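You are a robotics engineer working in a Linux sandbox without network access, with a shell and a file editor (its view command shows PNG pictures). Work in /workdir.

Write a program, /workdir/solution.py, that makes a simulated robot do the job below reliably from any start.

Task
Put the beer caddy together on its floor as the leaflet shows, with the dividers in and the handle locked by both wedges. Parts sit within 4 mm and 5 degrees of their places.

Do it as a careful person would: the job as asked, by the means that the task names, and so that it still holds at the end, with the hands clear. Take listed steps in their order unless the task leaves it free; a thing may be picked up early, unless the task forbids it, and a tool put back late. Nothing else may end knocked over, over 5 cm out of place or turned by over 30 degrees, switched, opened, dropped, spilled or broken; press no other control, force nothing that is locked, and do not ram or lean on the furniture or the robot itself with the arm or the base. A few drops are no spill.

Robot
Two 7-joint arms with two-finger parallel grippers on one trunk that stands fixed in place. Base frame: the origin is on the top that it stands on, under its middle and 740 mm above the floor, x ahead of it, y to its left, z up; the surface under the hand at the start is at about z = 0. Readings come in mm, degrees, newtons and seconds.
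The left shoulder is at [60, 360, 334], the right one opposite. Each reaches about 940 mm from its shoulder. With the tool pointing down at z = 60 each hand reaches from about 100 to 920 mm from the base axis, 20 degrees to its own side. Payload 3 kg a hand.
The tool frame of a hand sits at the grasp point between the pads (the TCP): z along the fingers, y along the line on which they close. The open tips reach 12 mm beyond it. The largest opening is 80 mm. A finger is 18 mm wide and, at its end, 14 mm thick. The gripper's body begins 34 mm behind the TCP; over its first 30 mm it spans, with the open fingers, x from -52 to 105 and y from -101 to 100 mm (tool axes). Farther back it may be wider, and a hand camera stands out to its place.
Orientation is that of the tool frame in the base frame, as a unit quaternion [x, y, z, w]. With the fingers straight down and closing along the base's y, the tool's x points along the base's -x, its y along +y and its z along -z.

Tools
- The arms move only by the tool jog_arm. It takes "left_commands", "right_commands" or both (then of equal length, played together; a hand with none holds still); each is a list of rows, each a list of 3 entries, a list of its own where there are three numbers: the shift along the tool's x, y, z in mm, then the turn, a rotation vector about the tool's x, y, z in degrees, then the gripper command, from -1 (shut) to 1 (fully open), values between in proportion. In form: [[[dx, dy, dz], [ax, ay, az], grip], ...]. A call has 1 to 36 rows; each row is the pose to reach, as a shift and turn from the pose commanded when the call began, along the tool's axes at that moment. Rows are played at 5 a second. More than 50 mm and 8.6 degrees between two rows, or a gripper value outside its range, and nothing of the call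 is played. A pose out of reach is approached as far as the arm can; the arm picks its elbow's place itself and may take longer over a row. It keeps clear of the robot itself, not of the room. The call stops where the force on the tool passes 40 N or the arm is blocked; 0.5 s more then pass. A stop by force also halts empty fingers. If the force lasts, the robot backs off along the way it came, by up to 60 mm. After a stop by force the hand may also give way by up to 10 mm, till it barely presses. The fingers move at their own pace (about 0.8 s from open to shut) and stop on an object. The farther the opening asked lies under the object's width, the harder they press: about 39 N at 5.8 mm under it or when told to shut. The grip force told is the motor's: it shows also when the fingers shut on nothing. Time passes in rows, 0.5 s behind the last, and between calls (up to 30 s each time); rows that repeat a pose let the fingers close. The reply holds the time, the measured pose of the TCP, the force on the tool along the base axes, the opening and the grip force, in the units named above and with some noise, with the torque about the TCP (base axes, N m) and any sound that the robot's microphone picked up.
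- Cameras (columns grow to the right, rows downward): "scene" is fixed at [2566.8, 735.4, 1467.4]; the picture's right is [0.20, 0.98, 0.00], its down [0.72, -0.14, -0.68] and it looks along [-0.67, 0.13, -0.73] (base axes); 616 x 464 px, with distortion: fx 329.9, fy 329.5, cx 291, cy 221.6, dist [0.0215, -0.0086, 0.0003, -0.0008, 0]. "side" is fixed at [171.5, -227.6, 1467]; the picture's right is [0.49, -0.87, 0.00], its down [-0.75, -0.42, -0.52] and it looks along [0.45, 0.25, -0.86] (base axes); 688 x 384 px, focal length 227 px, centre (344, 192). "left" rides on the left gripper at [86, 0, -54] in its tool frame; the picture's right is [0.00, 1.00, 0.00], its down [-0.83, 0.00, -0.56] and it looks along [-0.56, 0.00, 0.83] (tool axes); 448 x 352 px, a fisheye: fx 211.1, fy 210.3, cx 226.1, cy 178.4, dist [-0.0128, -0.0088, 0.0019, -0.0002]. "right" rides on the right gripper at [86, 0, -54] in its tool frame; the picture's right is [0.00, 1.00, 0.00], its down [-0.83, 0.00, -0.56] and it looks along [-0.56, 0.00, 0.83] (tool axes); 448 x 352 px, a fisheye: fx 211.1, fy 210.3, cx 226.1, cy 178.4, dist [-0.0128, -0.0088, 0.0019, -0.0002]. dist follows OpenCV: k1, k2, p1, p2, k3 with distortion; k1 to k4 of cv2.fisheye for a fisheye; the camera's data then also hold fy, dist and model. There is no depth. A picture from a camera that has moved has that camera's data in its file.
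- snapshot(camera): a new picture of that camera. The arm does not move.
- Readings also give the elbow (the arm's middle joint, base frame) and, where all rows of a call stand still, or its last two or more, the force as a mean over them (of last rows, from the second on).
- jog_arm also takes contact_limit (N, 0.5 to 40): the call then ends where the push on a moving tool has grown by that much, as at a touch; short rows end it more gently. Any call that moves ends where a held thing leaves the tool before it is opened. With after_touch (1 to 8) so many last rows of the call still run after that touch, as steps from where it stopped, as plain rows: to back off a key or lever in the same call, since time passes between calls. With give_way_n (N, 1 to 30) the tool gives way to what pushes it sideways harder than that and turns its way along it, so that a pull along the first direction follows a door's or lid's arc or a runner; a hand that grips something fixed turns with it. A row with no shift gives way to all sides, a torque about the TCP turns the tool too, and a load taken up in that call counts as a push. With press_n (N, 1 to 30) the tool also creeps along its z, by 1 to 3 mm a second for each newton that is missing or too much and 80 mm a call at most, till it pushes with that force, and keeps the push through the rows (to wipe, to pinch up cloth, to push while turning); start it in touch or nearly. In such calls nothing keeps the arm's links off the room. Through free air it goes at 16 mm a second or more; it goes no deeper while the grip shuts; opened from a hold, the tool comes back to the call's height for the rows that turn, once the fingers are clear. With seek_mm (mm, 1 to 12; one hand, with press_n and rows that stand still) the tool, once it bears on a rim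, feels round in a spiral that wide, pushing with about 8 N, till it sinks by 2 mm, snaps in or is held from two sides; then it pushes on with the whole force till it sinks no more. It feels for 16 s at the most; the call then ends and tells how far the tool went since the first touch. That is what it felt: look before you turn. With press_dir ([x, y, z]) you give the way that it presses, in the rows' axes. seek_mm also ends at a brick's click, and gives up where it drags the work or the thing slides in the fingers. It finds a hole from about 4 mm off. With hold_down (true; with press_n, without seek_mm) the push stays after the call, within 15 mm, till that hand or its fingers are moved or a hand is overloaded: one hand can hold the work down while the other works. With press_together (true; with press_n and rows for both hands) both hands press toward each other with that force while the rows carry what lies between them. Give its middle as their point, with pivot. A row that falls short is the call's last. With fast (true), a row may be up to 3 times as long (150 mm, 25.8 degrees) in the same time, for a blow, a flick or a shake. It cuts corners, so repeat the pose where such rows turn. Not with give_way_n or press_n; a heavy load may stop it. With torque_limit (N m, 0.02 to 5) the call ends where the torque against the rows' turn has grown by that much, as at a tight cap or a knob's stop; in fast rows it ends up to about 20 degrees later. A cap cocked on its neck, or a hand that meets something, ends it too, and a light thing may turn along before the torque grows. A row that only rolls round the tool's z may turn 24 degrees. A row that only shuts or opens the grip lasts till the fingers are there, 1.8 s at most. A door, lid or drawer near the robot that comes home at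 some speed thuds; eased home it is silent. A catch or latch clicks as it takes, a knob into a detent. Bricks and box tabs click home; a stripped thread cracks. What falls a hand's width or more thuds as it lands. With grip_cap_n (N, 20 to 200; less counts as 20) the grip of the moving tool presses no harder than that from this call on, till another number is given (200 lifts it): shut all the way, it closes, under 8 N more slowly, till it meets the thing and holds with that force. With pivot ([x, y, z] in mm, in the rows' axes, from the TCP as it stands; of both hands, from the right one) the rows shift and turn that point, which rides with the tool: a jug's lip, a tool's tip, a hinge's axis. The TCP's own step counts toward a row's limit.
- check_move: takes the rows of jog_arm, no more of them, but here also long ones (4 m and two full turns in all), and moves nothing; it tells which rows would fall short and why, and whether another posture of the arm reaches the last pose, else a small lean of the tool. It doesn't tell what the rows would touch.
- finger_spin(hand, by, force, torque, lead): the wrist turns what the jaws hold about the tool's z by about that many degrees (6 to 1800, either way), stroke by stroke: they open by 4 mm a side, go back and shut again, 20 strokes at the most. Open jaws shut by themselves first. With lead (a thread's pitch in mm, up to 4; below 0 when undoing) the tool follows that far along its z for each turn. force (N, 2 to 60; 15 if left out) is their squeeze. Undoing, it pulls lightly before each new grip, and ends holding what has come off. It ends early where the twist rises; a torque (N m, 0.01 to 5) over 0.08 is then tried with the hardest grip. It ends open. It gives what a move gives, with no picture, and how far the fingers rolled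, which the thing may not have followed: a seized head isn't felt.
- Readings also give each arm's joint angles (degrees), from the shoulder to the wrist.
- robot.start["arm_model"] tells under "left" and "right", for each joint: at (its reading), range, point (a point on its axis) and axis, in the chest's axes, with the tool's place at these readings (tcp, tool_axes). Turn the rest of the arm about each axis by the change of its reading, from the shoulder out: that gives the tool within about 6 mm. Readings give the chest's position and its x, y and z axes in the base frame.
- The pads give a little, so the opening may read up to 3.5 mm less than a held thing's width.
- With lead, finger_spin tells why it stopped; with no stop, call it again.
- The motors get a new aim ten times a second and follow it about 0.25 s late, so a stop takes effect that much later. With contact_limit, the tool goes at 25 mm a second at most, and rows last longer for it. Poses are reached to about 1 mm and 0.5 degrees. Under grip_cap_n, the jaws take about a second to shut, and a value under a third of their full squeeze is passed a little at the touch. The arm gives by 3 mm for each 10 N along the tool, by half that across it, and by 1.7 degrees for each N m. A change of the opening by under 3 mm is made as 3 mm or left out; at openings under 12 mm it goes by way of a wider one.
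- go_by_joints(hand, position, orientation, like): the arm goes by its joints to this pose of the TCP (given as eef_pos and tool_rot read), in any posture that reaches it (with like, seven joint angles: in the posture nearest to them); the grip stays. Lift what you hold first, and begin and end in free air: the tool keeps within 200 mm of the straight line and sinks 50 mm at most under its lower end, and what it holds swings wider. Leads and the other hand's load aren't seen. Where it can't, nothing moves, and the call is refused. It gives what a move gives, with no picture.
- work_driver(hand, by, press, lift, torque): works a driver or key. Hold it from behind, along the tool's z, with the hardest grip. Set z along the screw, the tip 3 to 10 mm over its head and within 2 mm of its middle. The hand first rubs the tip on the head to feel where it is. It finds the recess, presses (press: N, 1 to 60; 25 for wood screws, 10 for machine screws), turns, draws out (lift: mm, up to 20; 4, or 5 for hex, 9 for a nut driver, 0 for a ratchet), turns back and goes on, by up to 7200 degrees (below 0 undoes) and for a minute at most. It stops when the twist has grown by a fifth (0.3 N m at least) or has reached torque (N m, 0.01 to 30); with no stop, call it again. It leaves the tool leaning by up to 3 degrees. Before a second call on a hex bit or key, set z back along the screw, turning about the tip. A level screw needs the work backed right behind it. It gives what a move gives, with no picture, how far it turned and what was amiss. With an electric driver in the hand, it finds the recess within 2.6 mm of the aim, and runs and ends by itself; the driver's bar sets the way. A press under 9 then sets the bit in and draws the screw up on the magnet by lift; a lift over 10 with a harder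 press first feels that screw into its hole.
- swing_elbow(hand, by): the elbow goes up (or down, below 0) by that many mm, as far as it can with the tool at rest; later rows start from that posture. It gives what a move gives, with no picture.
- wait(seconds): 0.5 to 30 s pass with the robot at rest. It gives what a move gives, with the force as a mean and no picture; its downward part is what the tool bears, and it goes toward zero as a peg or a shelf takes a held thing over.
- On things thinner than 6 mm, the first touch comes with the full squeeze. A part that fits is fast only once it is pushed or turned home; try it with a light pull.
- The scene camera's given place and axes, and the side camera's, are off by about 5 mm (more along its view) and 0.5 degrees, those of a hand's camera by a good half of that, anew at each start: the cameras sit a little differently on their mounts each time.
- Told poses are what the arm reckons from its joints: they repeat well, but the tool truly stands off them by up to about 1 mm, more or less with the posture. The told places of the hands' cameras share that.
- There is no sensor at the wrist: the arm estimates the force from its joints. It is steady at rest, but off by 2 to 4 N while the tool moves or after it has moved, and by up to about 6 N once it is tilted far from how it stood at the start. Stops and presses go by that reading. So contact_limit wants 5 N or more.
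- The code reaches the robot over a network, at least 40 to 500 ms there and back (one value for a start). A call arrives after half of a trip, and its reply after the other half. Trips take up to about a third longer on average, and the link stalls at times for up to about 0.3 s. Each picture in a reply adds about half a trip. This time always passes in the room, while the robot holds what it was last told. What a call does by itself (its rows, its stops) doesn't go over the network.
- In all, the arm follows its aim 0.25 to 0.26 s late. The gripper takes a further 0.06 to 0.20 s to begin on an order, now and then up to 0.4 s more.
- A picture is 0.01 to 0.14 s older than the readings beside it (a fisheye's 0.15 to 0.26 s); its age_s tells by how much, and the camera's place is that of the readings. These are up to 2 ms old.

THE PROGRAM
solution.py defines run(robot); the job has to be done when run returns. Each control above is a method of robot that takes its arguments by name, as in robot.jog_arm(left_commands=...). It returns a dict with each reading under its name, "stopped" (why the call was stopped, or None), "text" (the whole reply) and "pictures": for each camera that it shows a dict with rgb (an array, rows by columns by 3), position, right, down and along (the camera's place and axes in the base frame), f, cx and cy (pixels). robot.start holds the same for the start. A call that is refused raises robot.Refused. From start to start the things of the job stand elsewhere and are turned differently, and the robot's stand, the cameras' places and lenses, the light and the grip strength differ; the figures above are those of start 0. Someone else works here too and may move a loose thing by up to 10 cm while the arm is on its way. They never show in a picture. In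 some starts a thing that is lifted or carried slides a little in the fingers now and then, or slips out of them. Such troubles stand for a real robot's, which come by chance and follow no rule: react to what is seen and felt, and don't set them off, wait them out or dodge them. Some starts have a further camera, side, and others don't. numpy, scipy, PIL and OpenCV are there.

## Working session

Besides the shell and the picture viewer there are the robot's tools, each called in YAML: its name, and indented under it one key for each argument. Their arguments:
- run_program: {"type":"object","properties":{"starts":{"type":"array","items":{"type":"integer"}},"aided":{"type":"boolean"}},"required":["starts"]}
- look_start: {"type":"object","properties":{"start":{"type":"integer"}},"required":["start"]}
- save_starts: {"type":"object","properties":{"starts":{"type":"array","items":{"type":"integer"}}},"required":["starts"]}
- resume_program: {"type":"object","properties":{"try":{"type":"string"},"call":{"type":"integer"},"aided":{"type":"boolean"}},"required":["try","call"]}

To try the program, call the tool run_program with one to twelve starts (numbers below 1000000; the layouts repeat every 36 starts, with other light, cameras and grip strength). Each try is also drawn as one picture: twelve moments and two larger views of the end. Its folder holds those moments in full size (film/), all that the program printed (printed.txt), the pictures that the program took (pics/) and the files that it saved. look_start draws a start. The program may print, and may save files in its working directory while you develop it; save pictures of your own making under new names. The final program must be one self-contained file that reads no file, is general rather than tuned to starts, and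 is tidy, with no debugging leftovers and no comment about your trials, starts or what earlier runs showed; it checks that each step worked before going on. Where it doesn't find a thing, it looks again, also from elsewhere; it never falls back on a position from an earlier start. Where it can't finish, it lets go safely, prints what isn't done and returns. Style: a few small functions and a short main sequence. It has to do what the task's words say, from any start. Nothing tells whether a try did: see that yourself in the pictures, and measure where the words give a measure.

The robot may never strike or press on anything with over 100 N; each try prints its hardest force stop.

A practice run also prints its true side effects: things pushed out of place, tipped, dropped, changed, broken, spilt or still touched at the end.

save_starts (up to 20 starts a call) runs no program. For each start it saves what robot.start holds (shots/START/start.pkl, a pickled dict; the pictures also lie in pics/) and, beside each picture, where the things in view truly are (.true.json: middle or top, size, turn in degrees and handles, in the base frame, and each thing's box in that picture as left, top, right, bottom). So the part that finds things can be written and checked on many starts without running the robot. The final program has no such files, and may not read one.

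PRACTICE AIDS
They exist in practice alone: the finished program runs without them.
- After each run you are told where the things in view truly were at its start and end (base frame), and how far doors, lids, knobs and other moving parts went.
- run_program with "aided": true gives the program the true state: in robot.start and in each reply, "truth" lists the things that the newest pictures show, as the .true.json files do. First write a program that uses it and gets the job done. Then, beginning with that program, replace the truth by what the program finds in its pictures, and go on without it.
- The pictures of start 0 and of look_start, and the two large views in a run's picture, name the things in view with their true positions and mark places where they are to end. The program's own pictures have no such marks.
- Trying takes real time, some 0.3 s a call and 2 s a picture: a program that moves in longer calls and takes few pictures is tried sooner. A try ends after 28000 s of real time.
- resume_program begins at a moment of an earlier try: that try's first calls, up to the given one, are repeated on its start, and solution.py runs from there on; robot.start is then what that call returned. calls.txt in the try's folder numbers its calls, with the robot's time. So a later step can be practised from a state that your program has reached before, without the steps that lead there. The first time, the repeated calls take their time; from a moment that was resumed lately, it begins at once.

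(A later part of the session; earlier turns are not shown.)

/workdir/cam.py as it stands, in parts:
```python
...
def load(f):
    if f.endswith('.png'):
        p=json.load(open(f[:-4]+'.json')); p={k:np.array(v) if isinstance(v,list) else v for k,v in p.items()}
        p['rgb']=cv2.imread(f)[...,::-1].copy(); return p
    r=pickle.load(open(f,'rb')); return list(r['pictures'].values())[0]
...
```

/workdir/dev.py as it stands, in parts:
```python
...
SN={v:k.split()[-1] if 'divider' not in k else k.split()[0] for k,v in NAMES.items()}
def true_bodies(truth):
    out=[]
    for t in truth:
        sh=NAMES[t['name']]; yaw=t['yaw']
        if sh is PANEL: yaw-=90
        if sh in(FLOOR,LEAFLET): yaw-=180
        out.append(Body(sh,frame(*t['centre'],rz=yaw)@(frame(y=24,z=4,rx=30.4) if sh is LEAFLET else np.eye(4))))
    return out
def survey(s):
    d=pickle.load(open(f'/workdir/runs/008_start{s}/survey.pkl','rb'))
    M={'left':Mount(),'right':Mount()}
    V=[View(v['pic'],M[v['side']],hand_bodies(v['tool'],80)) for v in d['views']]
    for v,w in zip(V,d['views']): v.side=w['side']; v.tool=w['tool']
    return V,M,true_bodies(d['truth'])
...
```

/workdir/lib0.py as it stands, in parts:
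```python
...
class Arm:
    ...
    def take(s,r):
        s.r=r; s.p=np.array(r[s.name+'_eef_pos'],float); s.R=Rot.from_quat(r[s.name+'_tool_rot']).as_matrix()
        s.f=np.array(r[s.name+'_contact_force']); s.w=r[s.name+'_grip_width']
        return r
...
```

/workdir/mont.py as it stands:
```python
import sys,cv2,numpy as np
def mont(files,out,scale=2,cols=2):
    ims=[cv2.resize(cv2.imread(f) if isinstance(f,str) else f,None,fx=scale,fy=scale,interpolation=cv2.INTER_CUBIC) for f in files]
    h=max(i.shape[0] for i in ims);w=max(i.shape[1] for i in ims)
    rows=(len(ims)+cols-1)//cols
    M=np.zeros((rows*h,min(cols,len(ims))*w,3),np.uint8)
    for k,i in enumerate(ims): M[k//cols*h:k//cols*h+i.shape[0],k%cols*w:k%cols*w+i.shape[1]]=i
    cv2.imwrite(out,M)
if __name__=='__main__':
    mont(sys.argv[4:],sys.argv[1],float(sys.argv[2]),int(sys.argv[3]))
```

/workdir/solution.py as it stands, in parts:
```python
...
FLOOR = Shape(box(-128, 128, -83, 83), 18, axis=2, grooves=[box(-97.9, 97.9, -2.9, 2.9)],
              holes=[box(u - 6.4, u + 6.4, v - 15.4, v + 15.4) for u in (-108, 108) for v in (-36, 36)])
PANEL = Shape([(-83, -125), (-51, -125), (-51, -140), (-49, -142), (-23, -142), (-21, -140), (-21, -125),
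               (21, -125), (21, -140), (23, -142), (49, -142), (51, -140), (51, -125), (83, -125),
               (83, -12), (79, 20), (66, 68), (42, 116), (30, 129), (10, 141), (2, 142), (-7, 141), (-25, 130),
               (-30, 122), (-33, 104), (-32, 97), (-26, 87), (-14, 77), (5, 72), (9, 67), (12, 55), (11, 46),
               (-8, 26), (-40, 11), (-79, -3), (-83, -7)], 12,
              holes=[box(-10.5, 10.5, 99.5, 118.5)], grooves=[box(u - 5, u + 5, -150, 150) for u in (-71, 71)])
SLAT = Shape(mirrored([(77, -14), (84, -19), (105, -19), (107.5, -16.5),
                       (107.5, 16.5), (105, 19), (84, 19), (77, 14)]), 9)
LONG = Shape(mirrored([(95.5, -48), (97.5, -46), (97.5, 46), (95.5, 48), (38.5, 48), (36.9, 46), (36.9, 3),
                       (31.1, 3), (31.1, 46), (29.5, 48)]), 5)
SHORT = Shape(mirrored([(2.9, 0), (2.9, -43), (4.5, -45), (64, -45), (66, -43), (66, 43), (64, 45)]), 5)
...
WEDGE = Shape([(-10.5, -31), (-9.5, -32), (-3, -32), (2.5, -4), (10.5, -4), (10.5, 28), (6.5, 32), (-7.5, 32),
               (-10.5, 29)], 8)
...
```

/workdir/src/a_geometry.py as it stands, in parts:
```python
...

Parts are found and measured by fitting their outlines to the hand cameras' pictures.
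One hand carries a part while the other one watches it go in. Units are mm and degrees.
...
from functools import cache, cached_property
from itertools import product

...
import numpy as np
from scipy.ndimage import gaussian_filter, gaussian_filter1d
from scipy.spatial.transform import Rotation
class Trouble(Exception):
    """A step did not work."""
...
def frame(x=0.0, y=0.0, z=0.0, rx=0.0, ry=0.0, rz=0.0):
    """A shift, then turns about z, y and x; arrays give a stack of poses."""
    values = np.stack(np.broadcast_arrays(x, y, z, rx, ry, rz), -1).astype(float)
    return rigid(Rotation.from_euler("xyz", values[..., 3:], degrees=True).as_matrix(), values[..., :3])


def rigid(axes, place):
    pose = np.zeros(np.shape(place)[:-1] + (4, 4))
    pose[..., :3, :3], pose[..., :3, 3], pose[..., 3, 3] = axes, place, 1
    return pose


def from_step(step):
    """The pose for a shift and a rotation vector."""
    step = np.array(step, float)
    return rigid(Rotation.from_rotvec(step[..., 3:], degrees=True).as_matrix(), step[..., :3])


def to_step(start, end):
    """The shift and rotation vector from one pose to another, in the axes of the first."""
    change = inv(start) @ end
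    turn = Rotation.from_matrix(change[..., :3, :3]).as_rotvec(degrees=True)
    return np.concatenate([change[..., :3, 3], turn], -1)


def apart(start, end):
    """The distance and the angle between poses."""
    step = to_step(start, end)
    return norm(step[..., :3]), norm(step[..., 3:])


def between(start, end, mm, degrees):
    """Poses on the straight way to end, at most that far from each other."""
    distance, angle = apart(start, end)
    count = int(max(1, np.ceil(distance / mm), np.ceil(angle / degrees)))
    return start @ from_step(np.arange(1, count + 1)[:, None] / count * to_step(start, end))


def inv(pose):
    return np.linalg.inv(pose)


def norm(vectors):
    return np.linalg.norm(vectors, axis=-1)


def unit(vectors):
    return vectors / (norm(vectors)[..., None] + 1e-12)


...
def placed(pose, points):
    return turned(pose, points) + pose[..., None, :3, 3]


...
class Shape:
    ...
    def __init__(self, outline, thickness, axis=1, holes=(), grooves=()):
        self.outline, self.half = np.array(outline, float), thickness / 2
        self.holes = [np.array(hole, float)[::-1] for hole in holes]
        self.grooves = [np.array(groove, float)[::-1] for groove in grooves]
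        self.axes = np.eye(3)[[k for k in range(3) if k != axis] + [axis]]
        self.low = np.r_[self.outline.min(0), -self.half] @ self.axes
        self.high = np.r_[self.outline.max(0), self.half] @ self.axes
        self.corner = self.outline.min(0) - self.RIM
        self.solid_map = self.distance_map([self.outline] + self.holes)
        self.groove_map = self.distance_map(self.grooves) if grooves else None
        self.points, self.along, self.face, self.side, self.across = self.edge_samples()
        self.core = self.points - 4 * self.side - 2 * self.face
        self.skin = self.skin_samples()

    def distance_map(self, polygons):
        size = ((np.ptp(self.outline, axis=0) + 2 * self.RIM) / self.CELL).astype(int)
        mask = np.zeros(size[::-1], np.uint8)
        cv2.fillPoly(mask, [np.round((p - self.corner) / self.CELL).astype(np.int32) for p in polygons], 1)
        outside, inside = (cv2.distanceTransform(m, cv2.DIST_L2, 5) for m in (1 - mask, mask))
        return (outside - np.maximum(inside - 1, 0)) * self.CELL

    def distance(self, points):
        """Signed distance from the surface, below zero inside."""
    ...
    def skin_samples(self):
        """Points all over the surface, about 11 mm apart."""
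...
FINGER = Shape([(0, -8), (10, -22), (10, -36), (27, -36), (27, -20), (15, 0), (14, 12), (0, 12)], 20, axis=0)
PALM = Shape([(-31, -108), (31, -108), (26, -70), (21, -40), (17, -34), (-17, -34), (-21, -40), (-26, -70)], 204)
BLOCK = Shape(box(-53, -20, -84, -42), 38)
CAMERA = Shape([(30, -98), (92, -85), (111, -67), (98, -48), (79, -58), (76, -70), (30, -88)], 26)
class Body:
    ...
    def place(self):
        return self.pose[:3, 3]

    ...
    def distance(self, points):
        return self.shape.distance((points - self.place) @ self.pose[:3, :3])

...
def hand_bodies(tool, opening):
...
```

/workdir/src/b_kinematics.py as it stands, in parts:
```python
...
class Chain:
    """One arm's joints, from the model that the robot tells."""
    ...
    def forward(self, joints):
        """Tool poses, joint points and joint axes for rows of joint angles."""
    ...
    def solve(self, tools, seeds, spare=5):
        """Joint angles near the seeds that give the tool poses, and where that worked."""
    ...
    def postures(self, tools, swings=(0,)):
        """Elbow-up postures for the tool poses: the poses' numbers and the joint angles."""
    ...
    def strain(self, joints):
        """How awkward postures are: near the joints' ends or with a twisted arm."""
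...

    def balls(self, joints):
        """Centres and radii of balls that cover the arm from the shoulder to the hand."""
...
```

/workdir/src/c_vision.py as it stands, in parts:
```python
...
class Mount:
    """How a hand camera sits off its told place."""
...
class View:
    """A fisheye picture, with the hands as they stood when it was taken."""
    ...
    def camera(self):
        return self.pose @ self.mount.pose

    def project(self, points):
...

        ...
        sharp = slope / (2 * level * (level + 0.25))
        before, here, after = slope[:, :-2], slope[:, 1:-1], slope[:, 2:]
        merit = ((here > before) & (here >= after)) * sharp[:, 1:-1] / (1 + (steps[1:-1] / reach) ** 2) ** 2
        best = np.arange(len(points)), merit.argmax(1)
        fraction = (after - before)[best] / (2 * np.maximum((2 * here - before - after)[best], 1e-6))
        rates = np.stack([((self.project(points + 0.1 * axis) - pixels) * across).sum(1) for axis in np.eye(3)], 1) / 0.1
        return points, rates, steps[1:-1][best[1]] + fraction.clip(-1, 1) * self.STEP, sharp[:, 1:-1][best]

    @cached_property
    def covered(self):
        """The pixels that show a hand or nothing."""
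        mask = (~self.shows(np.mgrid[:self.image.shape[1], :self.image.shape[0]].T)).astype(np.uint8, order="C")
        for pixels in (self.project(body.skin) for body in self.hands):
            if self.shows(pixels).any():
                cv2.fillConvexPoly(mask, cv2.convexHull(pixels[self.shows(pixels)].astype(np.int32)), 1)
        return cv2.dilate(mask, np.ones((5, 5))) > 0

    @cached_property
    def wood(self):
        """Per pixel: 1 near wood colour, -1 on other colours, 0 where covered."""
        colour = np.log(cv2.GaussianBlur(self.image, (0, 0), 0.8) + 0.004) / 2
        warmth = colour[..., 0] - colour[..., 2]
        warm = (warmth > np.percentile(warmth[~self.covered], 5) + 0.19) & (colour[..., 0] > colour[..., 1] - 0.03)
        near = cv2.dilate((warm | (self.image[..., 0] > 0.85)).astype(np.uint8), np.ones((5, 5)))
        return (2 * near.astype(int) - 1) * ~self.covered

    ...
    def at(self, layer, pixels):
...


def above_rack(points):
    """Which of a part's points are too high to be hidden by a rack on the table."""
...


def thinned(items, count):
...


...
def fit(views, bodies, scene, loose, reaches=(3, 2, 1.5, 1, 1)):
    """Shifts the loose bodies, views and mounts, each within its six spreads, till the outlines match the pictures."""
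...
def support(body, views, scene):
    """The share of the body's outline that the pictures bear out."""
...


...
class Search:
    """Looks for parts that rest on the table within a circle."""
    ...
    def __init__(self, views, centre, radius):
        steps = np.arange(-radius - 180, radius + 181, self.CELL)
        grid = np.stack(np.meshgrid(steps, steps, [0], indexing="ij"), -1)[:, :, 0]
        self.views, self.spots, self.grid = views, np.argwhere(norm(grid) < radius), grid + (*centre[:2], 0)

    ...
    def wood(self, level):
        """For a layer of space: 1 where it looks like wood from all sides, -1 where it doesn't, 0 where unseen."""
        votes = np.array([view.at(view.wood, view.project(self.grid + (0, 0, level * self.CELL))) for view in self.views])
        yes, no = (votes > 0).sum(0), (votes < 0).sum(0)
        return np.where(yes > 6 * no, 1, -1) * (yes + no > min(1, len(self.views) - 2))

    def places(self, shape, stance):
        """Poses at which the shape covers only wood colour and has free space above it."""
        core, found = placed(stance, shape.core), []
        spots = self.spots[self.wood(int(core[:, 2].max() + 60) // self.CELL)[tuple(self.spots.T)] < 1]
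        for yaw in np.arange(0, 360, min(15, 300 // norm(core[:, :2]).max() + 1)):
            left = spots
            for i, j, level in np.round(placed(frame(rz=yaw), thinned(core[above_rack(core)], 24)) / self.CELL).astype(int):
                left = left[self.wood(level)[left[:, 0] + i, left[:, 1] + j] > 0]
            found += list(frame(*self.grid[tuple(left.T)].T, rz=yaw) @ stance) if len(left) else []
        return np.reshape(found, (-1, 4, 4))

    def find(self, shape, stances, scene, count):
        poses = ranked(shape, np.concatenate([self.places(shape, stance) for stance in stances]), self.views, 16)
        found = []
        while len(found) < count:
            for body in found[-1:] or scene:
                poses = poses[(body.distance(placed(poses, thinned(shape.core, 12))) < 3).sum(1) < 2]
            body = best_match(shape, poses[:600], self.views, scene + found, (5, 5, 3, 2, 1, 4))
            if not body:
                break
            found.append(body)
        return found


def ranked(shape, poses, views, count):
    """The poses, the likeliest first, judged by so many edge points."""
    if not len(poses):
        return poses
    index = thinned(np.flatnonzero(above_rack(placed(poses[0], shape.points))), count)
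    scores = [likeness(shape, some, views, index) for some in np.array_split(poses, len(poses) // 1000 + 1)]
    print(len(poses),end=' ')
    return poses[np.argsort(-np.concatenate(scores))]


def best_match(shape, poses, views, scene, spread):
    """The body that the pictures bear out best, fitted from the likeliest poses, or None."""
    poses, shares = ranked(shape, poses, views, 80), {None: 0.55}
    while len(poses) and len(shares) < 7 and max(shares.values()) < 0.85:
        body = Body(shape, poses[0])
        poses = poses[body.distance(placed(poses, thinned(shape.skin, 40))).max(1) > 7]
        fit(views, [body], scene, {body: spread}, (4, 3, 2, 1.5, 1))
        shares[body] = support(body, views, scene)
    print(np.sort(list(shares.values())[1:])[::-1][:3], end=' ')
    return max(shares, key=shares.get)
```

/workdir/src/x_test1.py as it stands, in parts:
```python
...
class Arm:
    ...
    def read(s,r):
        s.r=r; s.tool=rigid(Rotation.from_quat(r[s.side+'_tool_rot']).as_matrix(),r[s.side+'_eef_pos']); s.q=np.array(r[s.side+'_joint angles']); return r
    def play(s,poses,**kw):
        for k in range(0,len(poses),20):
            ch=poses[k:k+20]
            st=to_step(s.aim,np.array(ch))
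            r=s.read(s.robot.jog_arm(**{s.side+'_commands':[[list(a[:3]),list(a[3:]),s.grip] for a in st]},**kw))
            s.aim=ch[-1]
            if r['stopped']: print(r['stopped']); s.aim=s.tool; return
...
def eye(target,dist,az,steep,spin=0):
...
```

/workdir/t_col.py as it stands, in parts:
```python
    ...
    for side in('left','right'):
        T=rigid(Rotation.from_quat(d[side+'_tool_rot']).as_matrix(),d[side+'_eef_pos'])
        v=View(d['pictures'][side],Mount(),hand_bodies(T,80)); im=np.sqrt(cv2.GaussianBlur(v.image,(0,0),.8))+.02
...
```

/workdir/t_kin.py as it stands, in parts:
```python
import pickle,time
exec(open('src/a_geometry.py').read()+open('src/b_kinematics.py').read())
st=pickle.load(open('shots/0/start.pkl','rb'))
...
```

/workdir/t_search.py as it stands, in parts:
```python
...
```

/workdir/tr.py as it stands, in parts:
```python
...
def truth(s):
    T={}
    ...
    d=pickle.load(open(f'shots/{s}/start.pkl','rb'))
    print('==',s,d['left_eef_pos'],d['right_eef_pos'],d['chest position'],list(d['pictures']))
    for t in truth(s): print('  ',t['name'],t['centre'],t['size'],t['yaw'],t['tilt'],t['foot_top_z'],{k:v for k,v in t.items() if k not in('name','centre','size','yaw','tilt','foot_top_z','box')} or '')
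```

```bash
cd /workdir && python - <<'E'
s=open('src/c_vision.py').read()
s=s.replace("np.where(yes > 6 * no, 1, -1) * (yes + no > min(1, len(self.views) - 2))","np.sign(yes - 5.5 * no)")
s=s.replace("        spots = self.spots[self.wood(int(core[:, 2].max() + 60) // self.CELL)[tuple(self.spots.T)] < 1]\n","        above = int(core[:, 2].max() + 50 + 1.5 * np.ptp(core[:, 1])) // self.CELL\n        spots = self.spots[self.wood(above)[tuple(self.spots.T)] < 0]\n")
open('src/c_vision.py','w').write(s)
E
python t_search.py 13 20 0
```

```text
===== 13
floor 2538 600 [0.7 0.7 0.7] 0.3s (6.8 0.5)
leaflet 1456 600 [0.89] 1.1s (3.9 0.8)
panel 130 130 [0.89] 44 [0.34 0.21 0.2 ] 2.3s (1.0 0.2)
bar 8802 600 [0.95] 600 [0.33 0.3  0.25] 1.7s (0.6 1.1)
long 4999 600 [0.8  0.8  0.79] 600 [0.66 0.38 0.35] 1.8s (5.3 2.2) (3.8 1.1)
short 10368 600 [0.88] 600 [0.89] 600 [0.89] 1.5s (1.8 1.3) (1.8 1.2) (1.8 1.2)
slat 30941 600 [0.93] 600 [0.94 0.47 0.46] 600 [0.77 0.47 0.46] 600 [0.38 0.37 0.36] 4.7s (0.6 1.4) (0.7 1.1) (1.3 1.2)
wedge 67160 600 [0.77 0.76 0.65] 600 [0.77 0.66 0.59] 600 [0.77 0.59 0.58] 6.0s (180.6 3.1) (180.0 177.7) (180.0 177.7)
===== 20
floor 72 72 [0.76 0.76 0.76] 0.3s (4.8 0.9)
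leaflet 3647 600 [0.96] 1.1s (4.9 0.5)
panel 207 195 [0.29 0.25 0.25] 2.3s
bar 2528 600 [0.92] 600 [0.32 0.32 0.31] 1.4s (2.0 1.1)
long 3014 600 [0.72 0.71 0.71] 600 [0.28 0.26 0.23] 1.7s (2.3 1.0)
short 7143 600 [0.88] 600 [0.91 0.84] 600 [0.85 0.84] 1.5s (3.6 0.9) (3.1 1.2) (4.7 1.1)
slat 21763 600 [0.94] 600 [0.89] 600 [0.91] 600 [0.4  0.39 0.37] 3.3s (1.4 1.5) (2.9 1.5) (1.3 0.7)
wedge 80304 600 [0.72 0.7  0.68] 600 [0.7  0.68 0.61] 600 [0.5 0.  0. ] 7.5s (1.1 2.2) (0.7 2.6)
===== 0
floor 1542 600 [0.97] 0.3s (5.0 0.7)
leaflet 2970 600 [0.91] 1.6s (4.5 0.6)
panel 380 379 [0.83 0.83 0.83] 173 [0.47 0.4  0.3 ] 4.7s (0.9 0.3)
bar 7929 600 [0.97] 600 [0.45 0.32 0.25] 2.7s (1.3 1.0)
long 1882 600 [0.79 0.78 0.73] 600 [0.74 0.69 0.42] 1.8s (6.1 2.8) (2.3 3.2)
short 8511 600 [0.85 0.85] 600 [0.86 0.84] 600 [0.88 0.84 0.76] 2.6s (1.9 1.2) (1.5 0.5) (0.9 0.8)
slat 44526 600 [0.92] 600 [0.86] 600 [0.91] 600 [0.46 0.44 0.4 ] 6.9s (1.0 2.5) (1.3 2.0) (1.2 1.4)
wedge 88152 600 [0.65 0.28 0.28] 600 [0.28 0.28 0.  ] 7.9s (1.8 1.4)
```

```bash
cd /workdir && python - <<'E'
s=open('src/c_vision.py').read()
a=s.index("    @cached_property\n    def wood(self)");b=s.index("    @cached_property\n    def grain")
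s=s[:a]+'''    @cached_property
    def off_wood(self):
        """Per pixel: the angle to the nearest wood colour."""
        colour = np.log(cv2.GaussianBlur(self.image, (0, 0), 0.8) + 0.002) / 2
        warmth = colour[..., 0] - colour[..., 2]
        warm = (warmth > np.percentile(warmth[~self.covered], 5) + 0.2) & (colour[..., 0] > colour[..., 1] - 0.03)
        other = cv2.medianBlur((~warm & (self.image[..., 0] < 0.85)).astype(np.uint8), 3)
        return cv2.distanceTransform(other, cv2.DIST_L2, 3) / self.focal[0]

'''+s[b:]
s=s.replace('''        votes = np.array([view.at(view.wood, view.project(self.grid + (0, 0, level * self.CELL))) for view in self.views])
        yes, no = (votes > 0).sum(0), (votes < 0).sum(0)
        return np.sign(yes - 5.5 * no)
''','''        points, votes = self.grid + (0, 0, level * self.CELL), 0
        for view in self.views:
            pixels = view.project(points)
            near = view.at(view.off_wood, pixels) * norm(points - view.camera[:3, 3]) < self.CELL
            votes += np.where(near, 1, -3.5) * ~view.at(view.covered, pixels)
        return np.sign(votes)
''')
s=s.replace("        shares[body] = support(body, views, scene)\n","        shares[body] = support(body, views, scene) * all(clear_of(other, shape, body.pose[None], 0) for other in scene)\n")
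s=s.replace("poses = poses[(body.distance(placed(poses, thinned(shape.core, 12))) < 3).sum(1) < 2]","poses = poses[clear_of(body, shape, poses, 6)]")
s=s.replace('''def ranked(''','''def clear_of(body, shape, poses, margin):
    """At which poses the shape does not share its room with the body."""
    return (body.distance(placed(poses, thinned(shape.core, 16))) < margin).sum(1) < 3


def ranked(''')
open('src/c_vision.py','w').write(s)
E
cat > t_diag.py <<'E'
from dev import *
s=int(sys.argv[1]);V,M,B=survey(s);fl=[b for b in B if b.shape is FLOOR][0]
fit(V,[fl],[],{fl:[8,8,8,1,1,4],**{m:[4,4,6,.6,.6,.6] for m in M.values()}},(5,4,3,2,1.5,1))
S=Search(V,fl.place,430)
for sh in (PANEL,LONG,SHORT,SLAT,WEDGE):
    P=S.places(sh,frame(z=sh.high[2]+3)); P=P[clear_of(fl,sh,P,6)];P=ranked(sh,P,V,16); 
    for b in B:
        if b.shape is sh:
            d=b.distance(placed(P,thinned(sh.skin,40))).max(1); print(SN[sh],b.place[0],(d<4).sum(),np.flatnonzero(d<4)[:1],round(support(b,V,B),2),end='; ')
    print()
mont([np.dstack([(S.wood(l).T[::-1]*120+128).astype(np.uint8)]*3) for l in (8,15,24)]+[np.where(v.covered[...,None],(0,0,90),np.where(v.off_wood[...,None]>0,(90,0,0),np.sqrt(v.image[...,::-1])*255)).astype(np.uint8) for v in (V[7],V[13],V[10])],'tmp/m.png',1,3)
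E
python t_diag.py 20
```

```text
87 panel 850.0 0 [] 0.8; panel 270.0 0 [] 0.68; 
3141 long 225.0 2 [11] 0.69; 
10869 short 875.0 6 [0] 0.74; short 921.0 6 [71] 0.72; 
11827 slat 822.0 3 [0] 0.76; slat 782.0 0 [] 0.74; slat 744.0 0 [] 0.77; slat 376.0 4 [18] 0.77; slat 338.0 5 [5] 0.76; slat 264.0 0 [] 0.67; 
58414 wedge 730.0 2 [0] 0.69; wedge 390.0 2 [12] 0.64; 
```

View /workdir/tmp/m.png

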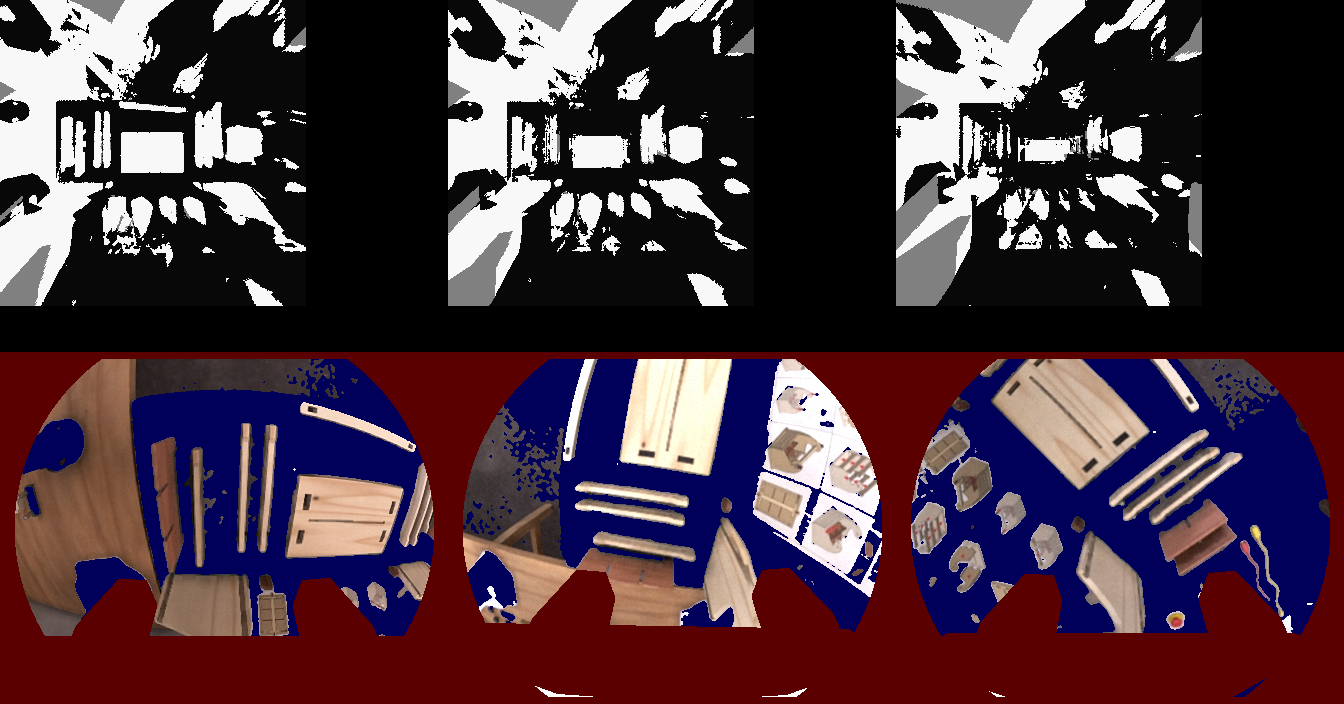

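```bash
cd /workdir && python - <<'E'
s=open('src/c_vision.py').read()
a=s.index("    def places(self");b=s.index("    def find(self")
s=s[:a]+'''    def places(self, shape, stance):
        """Poses at which the shape covers only wood colour, with other colours nearby."""
        core, found = placed(stance, shape.core), []
        core = thinned(core[above_rack(core)], 24)
        layer = self.wood(round(core[:, 2].min() / self.CELL))
        near = [distance_transform_edt(layer != kind) * self.CELL < 20 + np.ptp(core[:, 0]) / 2 for kind in (1, -1)]
        spots = np.argwhere(self.circle & near[0] & near[1])
        for yaw in np.arange(0, 180 if shape.even else 360, min(15, 300 // norm(core[:, :2]).max() + 1)):
            left, unseen = spots, np.zeros(len(spots))
            for i, j, level in np.round(placed(frame(rz=yaw), core) / self.CELL).astype(int):
                unseen += np.array([1, 0, 9])[self.wood(level)[left[:, 0] + i, left[:, 1] + j]]
                left, unseen = left[unseen < 9], unseen[unseen < 9]
            found += list(frame(*self.grid[tuple(left.T)].T, rz=yaw) @ stance) if len(left) else []
        return np.reshape(found, (-1, 4, 4))

'''+s[b:]
s=s.replace("self.views, self.spots, self.grid = views, np.argwhere(norm(grid) < radius),","self.views, self.circle, self.grid = views, norm(grid) < radius,").replace("return np.sign(votes)","return np.sign(votes).astype(np.int8)")
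open('src/c_vision.py','w').write(s)
s=open('src/a_geometry.py').read()
s=s.replace("""        self.skin = self.skin_samples()
""","""        self.skin = self.skin_samples()
        self.twins = [turn for turn in frame(rx=[0, 0, 180, 180], rz=[0, 180, 0, 180])
                      if self.distance(placed(turn, self.points)).max() < 1]
        self.even = any(turn[0, 0] < 0 < turn[2, 2] for turn in self.twins)
""")
open('src/a_geometry.py','w').write(s)
E
python -c "
from dev import *
print([(n,len(s.twins),s.even,len(s.skin),len(s.points)) for s,n in SN.items()],[len(s.skin) for s in (FINGER,PALM,BLOCK,CAMERA)])"
python t_search.py 13 20 0
```

```text
[('panel', 1, False, 392, 488), ('slat', 4, True, 140, 204), ('short', 2, True, 186, 184), ('wedge', 1, False, 42, 80), ('long', 2, True, 272, 266), ('bar', 4, True, 204, 236), ('floor', 4, True, 520, 474), ('leaflet', 4, True, 268, 396)] [53, 466, 68, 94]
===== 13
floor Traceback (most recent call last):
  File "/workdir/t_search.py", line 11, in <module>
    fl,=go(Search(V[:2],(550,0),450),FLOOR,frame(z=9),1)
        ~~^^^^^^^^^^^^^^^^^^^^^^^^^^^^^^^^^^^^^^^^^^^^^^
  File "/workdir/t_search.py", line 10, in go
    F=S.find(sh,[st],scene,n); print(f'{time.time()-t0:.1f}s',*[err(b,B) for b in F]); scene.extend(F); return F
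  File "/workdir/src/c_vision.py", line 206, in find
    poses = ranked(shape, np.concatenate([self.places(shape, stance) for stance in stances]), self.views, 16)
                                          ~~~~~~~~~~~^^^^^^^^^^^^^^^
  File "/workdir/src/c_vision.py", line 195, in places
    near = [distance_transform_edt(layer != kind) * self.CELL < 20 + np.ptp(core[:, 0]) / 2 for kind in (1, -1)]
            ^^^^^^^^^^^^^^^^^^^^^^
NameError: name 'distance_transform_edt' is not defined
```

```bash
cd /workdir && python - <<'E'
s=open('src/a_geometry.py').read()
a=s.index("        self.twins =");b=s.index("    def distance_map")
s=s[:a]+'''        self.twins = np.array([turn for turn in frame(rx=[0, 0, 180, 180], rz=[0, 180, 0, 180]) if self.alike(turn)])

    def alike(self, turn):
        return self.distance(placed(turn, self.points)).max() < 1

'''+s[b:]
s=s.replace("import gaussian_filter,","import distance_transform_edt, gaussian_filter,")
open('src/a_geometry.py','w').write(s)
s=open('src/c_vision.py').read()
s=s.replace("        for yaw in np.arange(0, 180 if shape.even else 360, ","        span = 180 if shape.alike(inv(stance) @ frame(rz=180) @ stance) else 360\n        for yaw in np.arange(0, span, ")
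open('src/c_vision.py','w').write(s)
E
python t_search.py 13 20 0
```

```text
===== 13
floor 26453 600 [0.71 0.7  0.7 ] 0.7s (6.8 0.4)
leaflet 259346 600 [0.89] 15.3s (3.8 0.8)
panel 54614 600 [0.89] 600 [0.81 0.43 0.32] 600 [0.34 0.32 0.31] 10.1s (1.0 0.2) (0.9 0.3)
bar 71482 600 [0.95] 600 [0.25 0.25 0.17] 5.5s (0.6 1.1)
long 65917 600 [0.8  0.8  0.79] 600 [0.31 0.29 0.25] 6.0s (5.4 2.2)
short 68163 600 [0.88] 600 [0.43 0.38 0.38] 5.7s (1.8 1.3)
slat 132106 600 [0.92 0.73] 600 [0.92 0.73] 600 [0.79 0.74 0.74] 600 [0.74 0.74 0.74] 600 [0.93 0.74 0.74] 600 [0.74 0.74 0.74] 600 [0.32 0.26 0.1 ] 13.8s (0.8 1.1) (0.6 1.4) (4.4 10.4) (1.1 1.1) (0.7 1.1) (0.9 1.6)
wedge 107039 600 [0.57 0.46 0.44] 600 [0.46 0.44 0.43] 8.2s (215.0 144.4)
===== 20
floor 7681 600 [0.76 0.75 0.75] 0.4s (4.8 0.9)
leaflet 166824 600 [0.96] 9.9s (4.9 0.5)
panel 20735 600 [0.83 0.83 0.83] 600 [0.75 0.75 0.75] 600 [0.55 0.52 0.46] 5.6s (1.8 0.3) (1.8 0.3)
bar 7138 600 [0.92] 600 [0.3  0.3  0.22] 1.5s (2.0 1.1)
long 26072 600 [0.75 0.75 0.75] 600 [0.37 0.34 0.32] 3.9s (2.3 1.0)
short 36200 600 [0.88] 600 [0.66 0.5  0.38] 600 [0.5  0.38 0.34] 4.3s (3.6 0.9) (625.3 51.9)
slat 52007 600 [0.89] 600 [0.94] 600 [0.91] 600 [0.89] 600 [0.86] 600 [0.85 0.85 0.85] 600 [0.25 0.23 0.2 ] 7.1s (1.8 1.4) (1.4 1.5) (1.3 0.7) (2.9 1.5) (2.2 1.0) (1.9 2.0)
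wedge 110338 600 [0.7  0.68 0.59] 600 [0.72 0.68 0.59] 600 [0.59 0.47 0.46] 9.9s (0.7 2.6) (1.1 2.3) (85.8 150.8)
===== 0
floor 2580 600 [0.97] 0.3s (5.0 0.7)
leaflet 295175 600 [0.91] 17.1s (4.5 0.6)
panel 36633 600 [0.83 0.83 0.83] 600 [0.75 0.75 0.53] 600 [0.29 0.28 0.28] 7.1s (0.9 0.3) (1.7 0.7)
bar 43494 600 [0.97] 600 [0.41 0.29 0.29] 4.1s (1.3 0.9)
long 53648 600 [0.8  0.79 0.76] 600 [0.38 0.35 0.3 ] 6.0s (6.1 2.7)
short 61118 600 [0.85] 600 [0.39 0.37 0.33] 5.5s (1.9 1.2)
slat 119232 600 [0.85 0.76] 600 [0.92 0.76] 600 [0.86 0.76] 600 [0.9  0.76] 600 [0.94 0.76 0.73] 600 [0.76 0.76 0.73] 600 [0.44 0.41 0.38] 13.3s (1.6 1.1) (1.0 2.5) (1.3 2.0) (0.9 2.3) (1.2 1.5) (0.7 0.6)
wedge 107165 600 [0.66 0.49 0.46] 600 [0.46 0.41 0.36] 8.8s (84.6 151.5)
```

```bash
cd /workdir && cat > src/d_arms.py <<'E'


# ---------------------------------------------------------------- arms

CAMERA_IN_TOOL = frame(86, 0, -54, ry=-34.2) @ frame(rz=90)
WIDE = 80
FAR = 50


def gaps(points, bodies, radii=0):
    """For each row of points or balls: its least distance from the bodies, up to FAR."""
    reach = FAR + np.max(radii)
    low, high, gap = points.min(1) - reach, points.max(1) + reach, np.full(len(points), float(FAR))
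    for body in bodies:
        skin = body.skin
        near = ((low < skin.max(0)) & (high > skin.min(0))).all(1) & (gap > 0)
        gap[near] = np.minimum(gap[near], (body.distance(points[near]) - radii).min(1))
    return gap


@cache
def hand_skin(opening):
    return np.concatenate([body.skin for body in hand_bodies(np.eye(4), opening)])


class Arm:
    """One arm: its readings, what it holds, and its moves."""

    def __init__(self, robot, side, scene):
        self.robot, self.side, self.scene, self.other = robot, side, scene, None
        self.chain, self.mount = Chain(robot.start, side), Mount()
        self.opening, self.load, self.grip = WIDE, None, None
        self.read(robot.start)
        self.aim = self.tool

    def read(self, reply):
        self.tool = rigid(Rotation.from_quat(reply[f"{self.side}_tool_rot"]).as_matrix(), reply[f"{self.side}_eef_pos"])
        self.joints = np.array(reply[f"{self.side}_joint angles"])
        self.force = np.array(reply[f"{self.side}_contact_force"])
        self.width = reply[f"{self.side}_grip_width"]
        if self.load and self.width < 1:
            self.load = None
            raise Trouble("the part slipped out of the fingers")
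        if self.load:
            self.load.pose = self.tool @ self.grip

    def hold(self, part):
        """From now on the part rides with the hand, as it lies now."""
        self.load, self.grip = part, inv(self.tool) @ part.pose

    def look(self):
        picture = self.robot.snapshot(camera=self.side)["pictures"][self.side]
        return View(picture, self.mount, hand_bodies(self.tool, self.width) + hand_bodies(self.other.tool, self.other.width))

    def jog(self, tools, **options):
        """Plays tool poses as rows; False if the robot stopped on the way."""
        for rows in np.array_split(tools, len(tools) // 20 + 1):
            commands = [[step[:3], step[3:], 2 * self.opening / WIDE - 1] for step in to_step(self.aim, rows).tolist()]
            reply = self.robot.jog_arm(**{f"{self.side}_commands": commands}, **options)
            way = np.concatenate([between(a, b, 0.1, 0.1) for a, b in zip([self.aim, *rows], rows)])
            off = norm(way[:, :3, 3] - reply[f"{self.side}_eef_pos"])
            self.aim = way[off.argmin() if reply["stopped"] or off[-1] > 10 else -1]
            self.read(reply)
            if off[-1] > 10 and not reply["stopped"] or reply["stopped"] and (not options or off.min() > 3):
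                self.aim = self.tool
            if reply["stopped"] or off[-1] > 10:
                return False
        return True

    def move(self, *tools, stride=20, **options):
        """Goes straight from pose to pose, so many mm a row."""
        return self.jog(np.concatenate([between(a, b, stride, min(stride, 7)) for a, b in zip([self.aim, *tools], tools)]), **options)

    def fingers(self, opening):
        self.opening = opening
        if opening:
            self.load = None
        self.move(self.aim)

    def swing(self, joints):
        """Goes to a posture, all joints in step."""
        tools = self.chain.forward(np.linspace(self.joints, joints, 12)[1:])[0]
        try:
            reply = self.robot.go_by_joints(hand=self.side, position=tools[-1, :3, 3].tolist(), like=joints.tolist(),
                                            orientation=Rotation.from_matrix(tools[-1, :3, :3]).as_quat().tolist())
            self.aim = tools[-1]
            self.read(reply)
        except self.robot.Refused:
            self.move(*tools, stride=40)
        finally:
            if max(apart(self.tool, tools[-1])) > 5:
                self.aim = self.tool
        if self.aim is self.tool:
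            raise Trouble(f"the {self.side} arm was stopped on its way")

    def room(self, joints, skin=None, alone=False):
        """The free space round the arm, its hand and its load, for rows of joint angles."""
        if skin is None:
            skin = hand_skin(round(self.width))
            skin = np.r_[skin, placed(self.grip, self.load.shape.skin)] if self.load else skin
        points, (centres, radii) = placed(self.chain.forward(joints)[0], skin), self.chain.balls(joints)
        bodies = [body for body in self.scene if body is not self.load]
        bodies += [] if alone else hand_bodies(self.other.tool, self.other.width)
        gap = np.min([gaps(points, bodies), gaps(centres, bodies, radii), points[..., 2].min(1)], 0)
        if alone:
            return gap
        centres, radii = np.concatenate([centres, points[:, ::5]], 1), np.r_[radii, np.full(len(skin[::5]), 5)]
        others, sizes = self.other.chain.balls(self.other.joints[None])
        return np.minimum(gap, (norm(centres[:, :, None] - others) - sizes - radii[:, None]).min((1, 2)))

    def route(self, goal):
        """The shortest clear chain of postures that ends in the goal, or None."""
        ends = np.array([self.joints, goal])
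        nodes = [list(self.stations(joints)) for joints in ends]
        middles = [[]] + [[joints] for joints in self.stations(ends.mean(0))[1:]]
        routes = [np.array([ends[0], a, *middle, b, ends[1]]) for a, middle, b in product(nodes[0], middles, nodes[1])]

        @cache
        def clear(a, b):
            room = self.room(np.linspace(a, b, int(np.abs(np.subtract(a, b)) @ SWEEP / 20) + 2))
            return a == b or room.min() >= min(25, min(room[0], room[-1]) * 0.8 - 1)

        def length(route):
            turns = np.abs(np.diff(route, axis=0)).max(1)
            return (turns + 30 * (turns > 0)).sum()

        for route in sorted(routes, key=length):
            if all(clear(tuple(a), tuple(b)) for a, b in zip(route, route[1:])):
                return [b for a, b in zip(route, route[1:]) if (a != b).any()]
        return None

    def stations(self, joints):
        """A posture, and roomy ones with the hand higher up or drawn back."""
        tool = self.chain.forward(joints[None])[0][0]
        back = unit((self.chain.shoulder - tool[:3, 3]) * (1, 1, 0))
        shifts = [k * back + (0, 0, up) for k, up in ((0, 90), (0, 200), (0, 320), (100, 100), (80, 280), (220, 200))]
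        found, solved = self.chain.solve(rigid(np.eye(3), shifts) @ tool, joints)
        return np.r_[[joints], found[solved & (self.room(found) > 30)]]

    def travel(self, goal):
        route = self.route(goal) if self.room(goal[None])[0] > 0 else None
        if route is None:
            raise Trouble(f"there is no clear way for the {self.side} arm")
        for joints in route:
            self.swing(joints)

    def reach(self, tools, costs=0, margin=25):
        """Travels to the best of the tool poses that is in reach and leaves room."""
        index, joints = self.chain.postures(tools)
        if len(index):
            costs = (np.zeros(len(tools)) + costs)[index] + self.chain.strain(joints) + np.abs(joints - self.joints).max(1) / 300
            roomy = (goal for goal in joints[np.argsort(costs)] if self.room(goal[None])[0] > margin)
            for goal in islice(roomy, 5):
                if self.route(goal) is not None:
                    return self.travel(goal)
        raise Trouble(f"the {self.side} arm cannot get there")

    def park(self):
        x, y, _ = self.chain.shoulder
        ahead, yaw = np.array(list(product((290, 360), range(0, 360, 30)))).T
        self.reach(frame(x + ahead, 1.15 * y, 470, rx=180, rz=yaw), ahead / 100)


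def viewpoint(target, distance, azimuth, slant):
    """The tool pose whose camera looks at the target from that side, slanted that much from the vertical."""
    return frame(*target, rx=180, rz=azimuth) @ frame(ry=-slant) @ frame(z=-distance, rz=90) @ inv(CAMERA_IN_TOOL)
E
cat >> src/b_kinematics.py <<'E'
SWEEP = np.array([12, 12, 10, 8, 5, 6, 3])
E
sed -i 's/^from itertools import product/from itertools import islice, product/' src/a_geometry.py
cat > fake.py <<'E'
# kinematic stand-in for the robot: checks planning offline
from dev import *
from tr import truth
class Fake:
    class Refused(Exception): pass
    def __init__(s,n):
        s.start=pickle.load(open(f'/workdir/shots/{n}/start.pkl','rb')); s.r=dict(s.start); s.ch={k:Chain(s.start,k) for k in('left','right')}; s.t=0; s.log=[]
        s.q={k:np.array(s.start[k+'_joint angles']) for k in s.ch}; s.held=9
    def put(s,k,q):
        s.q[k]=q; T=s.ch[k].forward(q[None])[0][0]; s.r.update({k+'_eef_pos':T[:3,3],k+'_tool_rot':Rotation.from_matrix(T[:3,:3]).as_quat(),k+'_joint angles':q,'stopped':None}); return dict(s.r)
    def go_by_joints(s,hand,position,orientation,like):
        s.t+=.9+abs(like-s.q[hand]).max()/42; s.log.append((hand[0],np.round(position).astype(int).tolist())); return s.put(hand,np.array(like))
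    def jog_arm(s,**kw):
        k='left' if 'left_commands' in kw else 'right'; q=s.q[k]; T=s.ch[k].forward(q[None])[0][0]
        for a,b,g in kw[k+'_commands']:
            n,ok=s.ch[k].solve((T@from_step(a+b))[None],q,1); s.t+=.2
            if not ok[0]: print('   !! unreachable row',k); break
            q=n[0]
        s.r[k+'_grip_width']=max(s.held,(g+1)*40); s.t+=.7
        return s.put(k,q)
    def snapshot(s,camera): return s.start
E
cat > t_views.py <<'E'
from fake import *
for n in (0,18,25):
    R=Fake(n); sc=[]; A={k:Arm(R,k,sc) for k in('left','right')}; A['left'].other=A['right'];A['right'].other=A['left']
    B=true_bodies(truth(n)); F=[b for b in B if b.shape is FLOOR][0].place
    for a in A.values(): a.move(frame(z=450-a.aim[2,3])@a.aim)
    sc+=B; t0=time.time()
    A['right'].park()
    for k,off,d,az,st in [('left',(200,-40,60),430,125,35),('left',(-220,-40,60),450,80,35),('left',(-170,0,60),430,10,25),('left',0,0,0,0),('right',(-200,-30,60),440,330,22),('right',(220,-30,60),430,200,30),('right',(280,0,40),360,140,20),
      ('right',(0,0,0),220,180,30),('right',(0,0,0),250,100,20),('right',(0,30,0),280,270,15),('right',0,0,0,0),('left',(0,0,0),230,170,35),('left',(0,0,0),220,90,45),('left',(-40,0,0),230,10,30)]:
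        a=A[k]
        try:
            if not d: a.park(); continue
            a.reach(viewpoint(F+off,d,az,st)[None]); print(k,a.tool[:3,3],(a.tool@CAMERA_IN_TOOL)[:3,3],a.joints.round(),a.room(a.joints[None]),placed(a.tool,hand_skin(80))[:,2].min().round())
        except Trouble as e: print(e,off,az)
    print(time.time()-t0,R.t,len(R.log))
E
python t_views.py
```

```text
left [668.29 -74.02 368.44] [618.53  -2.96 421.23] [ 32.  41.   7.  54.  -4.  85. -18.] [50.] 356.0
left [369.76 -36.24 384.82] [384.82  49.19 437.62] [ 54. -10.  -3. 122.   0.  67. -48.] [50.] 373.0
left [ 493.86 -146.69  391.66] [ 568.96 -133.44  458.71] [  55.   17.   -4.   88.   -7.   70. -117.] [50.] 378.0
right [ 439.83 -241.09  406.01] [ 502.74 -277.41  476.96] [  29.  -34.   -6.  142.  -15.   65. -121.] [50.] 392.0
right [ 654.85 -240.55  381.24] [ 577.97 -268.53  441.39] [ 8. 11.  4. 96. -1. 77. -8.] [50.] 369.0
the right arm cannot get there (280, 0, 40) 140
right [ 531.81 -165.    139.37] [ 450.   -165.    199.53] [ 20.  13.   2. 133.   2.  38.  21.] [50.] 127.0
right [ 557.33 -149.85  170.48] [545.15 -80.79 243.92] [ 20.  12.   0. 130.  23.  38.  82.] [50.] 156.0
right [ 560.   -144.01  200.18] [ 560.   -207.47  279.46] [ 23.  14.   5. 120. -22.  58. -48.] [50.] 186.0
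left [ 515.51 -157.16  144.61] [ 430.08 -142.09  197.4 ] [49. 37. -0. 94. -1. 49. 39.] [50.] 132.0
left [ 560.   -104.03  127.63] [560.    -9.44 164.56] [ 28.  36.  15. 102.  -1.  36. -50.] [50.] 114.0
left [ 552.68 -159.24  148.03] [ 633.25 -145.03  208.19] [  49.   40.   -3.   88.   -2.   50. -121.] [50.] 135.0
1.6909656524658203 43.12161463289838 14
the left arm cannot get there (200, -40, 60) 125
left [ 369.76 -136.24  384.82] [384.82 -50.81 437.62] [ 52.   4.   6. 105.   0.  70. -42.] [50.] 373.0
left [ 493.86 -246.68  391.66] [ 568.96 -233.44  458.71] [  59.   37.   -4.   58.   -6.   82. -114.] [50.] 378.0
right [ 439.83 -341.09  406.01] [ 502.74 -377.41  476.96] [   6.  -39.   -0.  146.   -8.   63. -141.] [50.] 392.0
right [ 654.85 -340.55  381.24] [ 577.97 -368.53  441.39] [ 11.   9. -10.  99.   0.  76. -18.] [50.] 369.0
the right arm cannot get there (280, 0, 40) 140
right [ 531.81 -265.    139.37] [ 450.   -265.    199.53] [  9.   9.   2. 138.   1.  36.  11.] [50.] 127.0
right [ 557.33 -249.85  170.48] [ 545.15 -180.79  243.92] [  9.   8.   1. 134.  23.  39.  72.] [50.] 156.0
right [ 560.   -244.01  200.18] [ 560.   -307.47  279.46] [ 13.   8.   5. 129. -24.  52. -56.] [50.] 186.0
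left [ 515.51 -257.15  144.61] [ 430.08 -242.09  197.4 ] [54. 52. -1. 66. -0. 61. 44.] [50.] 132.0
left [ 560.   -204.03  127.63] [ 560.   -109.44  164.56] [ 36.  47.  14.  82.  -4.  44. -42.] [50.] 114.0
left [ 552.68 -259.24  148.03] [ 633.25 -245.03  208.19] [  54.   58.   -4.   56.   -1.   64. -117.] [50.] 135.0
1.712597370147705 41.722726539176946 13
left [668.29 -74.02 368.44] [618.53  -2.96 421.23] [ 32.  40.   7.  54.  -4.  85. -18.] [50.] 356.0
left [369.76 -36.24 384.82] [384.82  49.19 437.62] [ 54. -10.  -3. 122.   0.  67. -48.] [50.] 373.0
left [ 493.86 -146.69  391.66] [ 568.96 -133.44  458.71] [  55.   17.   -4.   88.   -7.   70. -117.] [50.] 378.0
right [ 439.83 -241.09  406.01] [ 502.74 -277.41  476.96] [  29.  -34.   -6.  142.  -15.   65. -121.] [50.] 392.0
right [ 654.85 -240.55  381.24] [ 577.97 -268.53  441.39] [ 8. 11.  4. 96. -1. 77. -8.] [50.] 369.0
the right arm cannot get there (280, 0, 40) 140
right [ 531.81 -165.    139.37] [ 450.   -165.    199.53] [ 20.  13.   2. 133.   2.  38.  21.] [50.] 127.0
right [ 557.33 -149.85  170.48] [545.15 -80.79 243.92] [ 20.  12.   0. 130.  23.  38.  82.] [50.] 156.0
right [ 560.   -144.01  200.18] [ 560.   -207.47  279.46] [ 23.  14.   5. 120. -22.  58. -48.] [50.] 186.0
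left [ 515.51 -157.16  144.61] [ 430.08 -142.09  197.4 ] [49. 36. -0. 94. -1. 49. 39.] [50.] 132.0
left [ 560.   -104.03  127.63] [560.    -9.44 164.56] [ 28.  36.  15. 103.  -1.  36. -50.] [50.] 114.0
left [ 552.68 -159.24  148.03] [ 633.25 -145.03  208.19] [  49.   40.   -3.   88.   -2.   50. -121.] [50.] 135.0
1.7207257747650146 45.782263735709456 14
```

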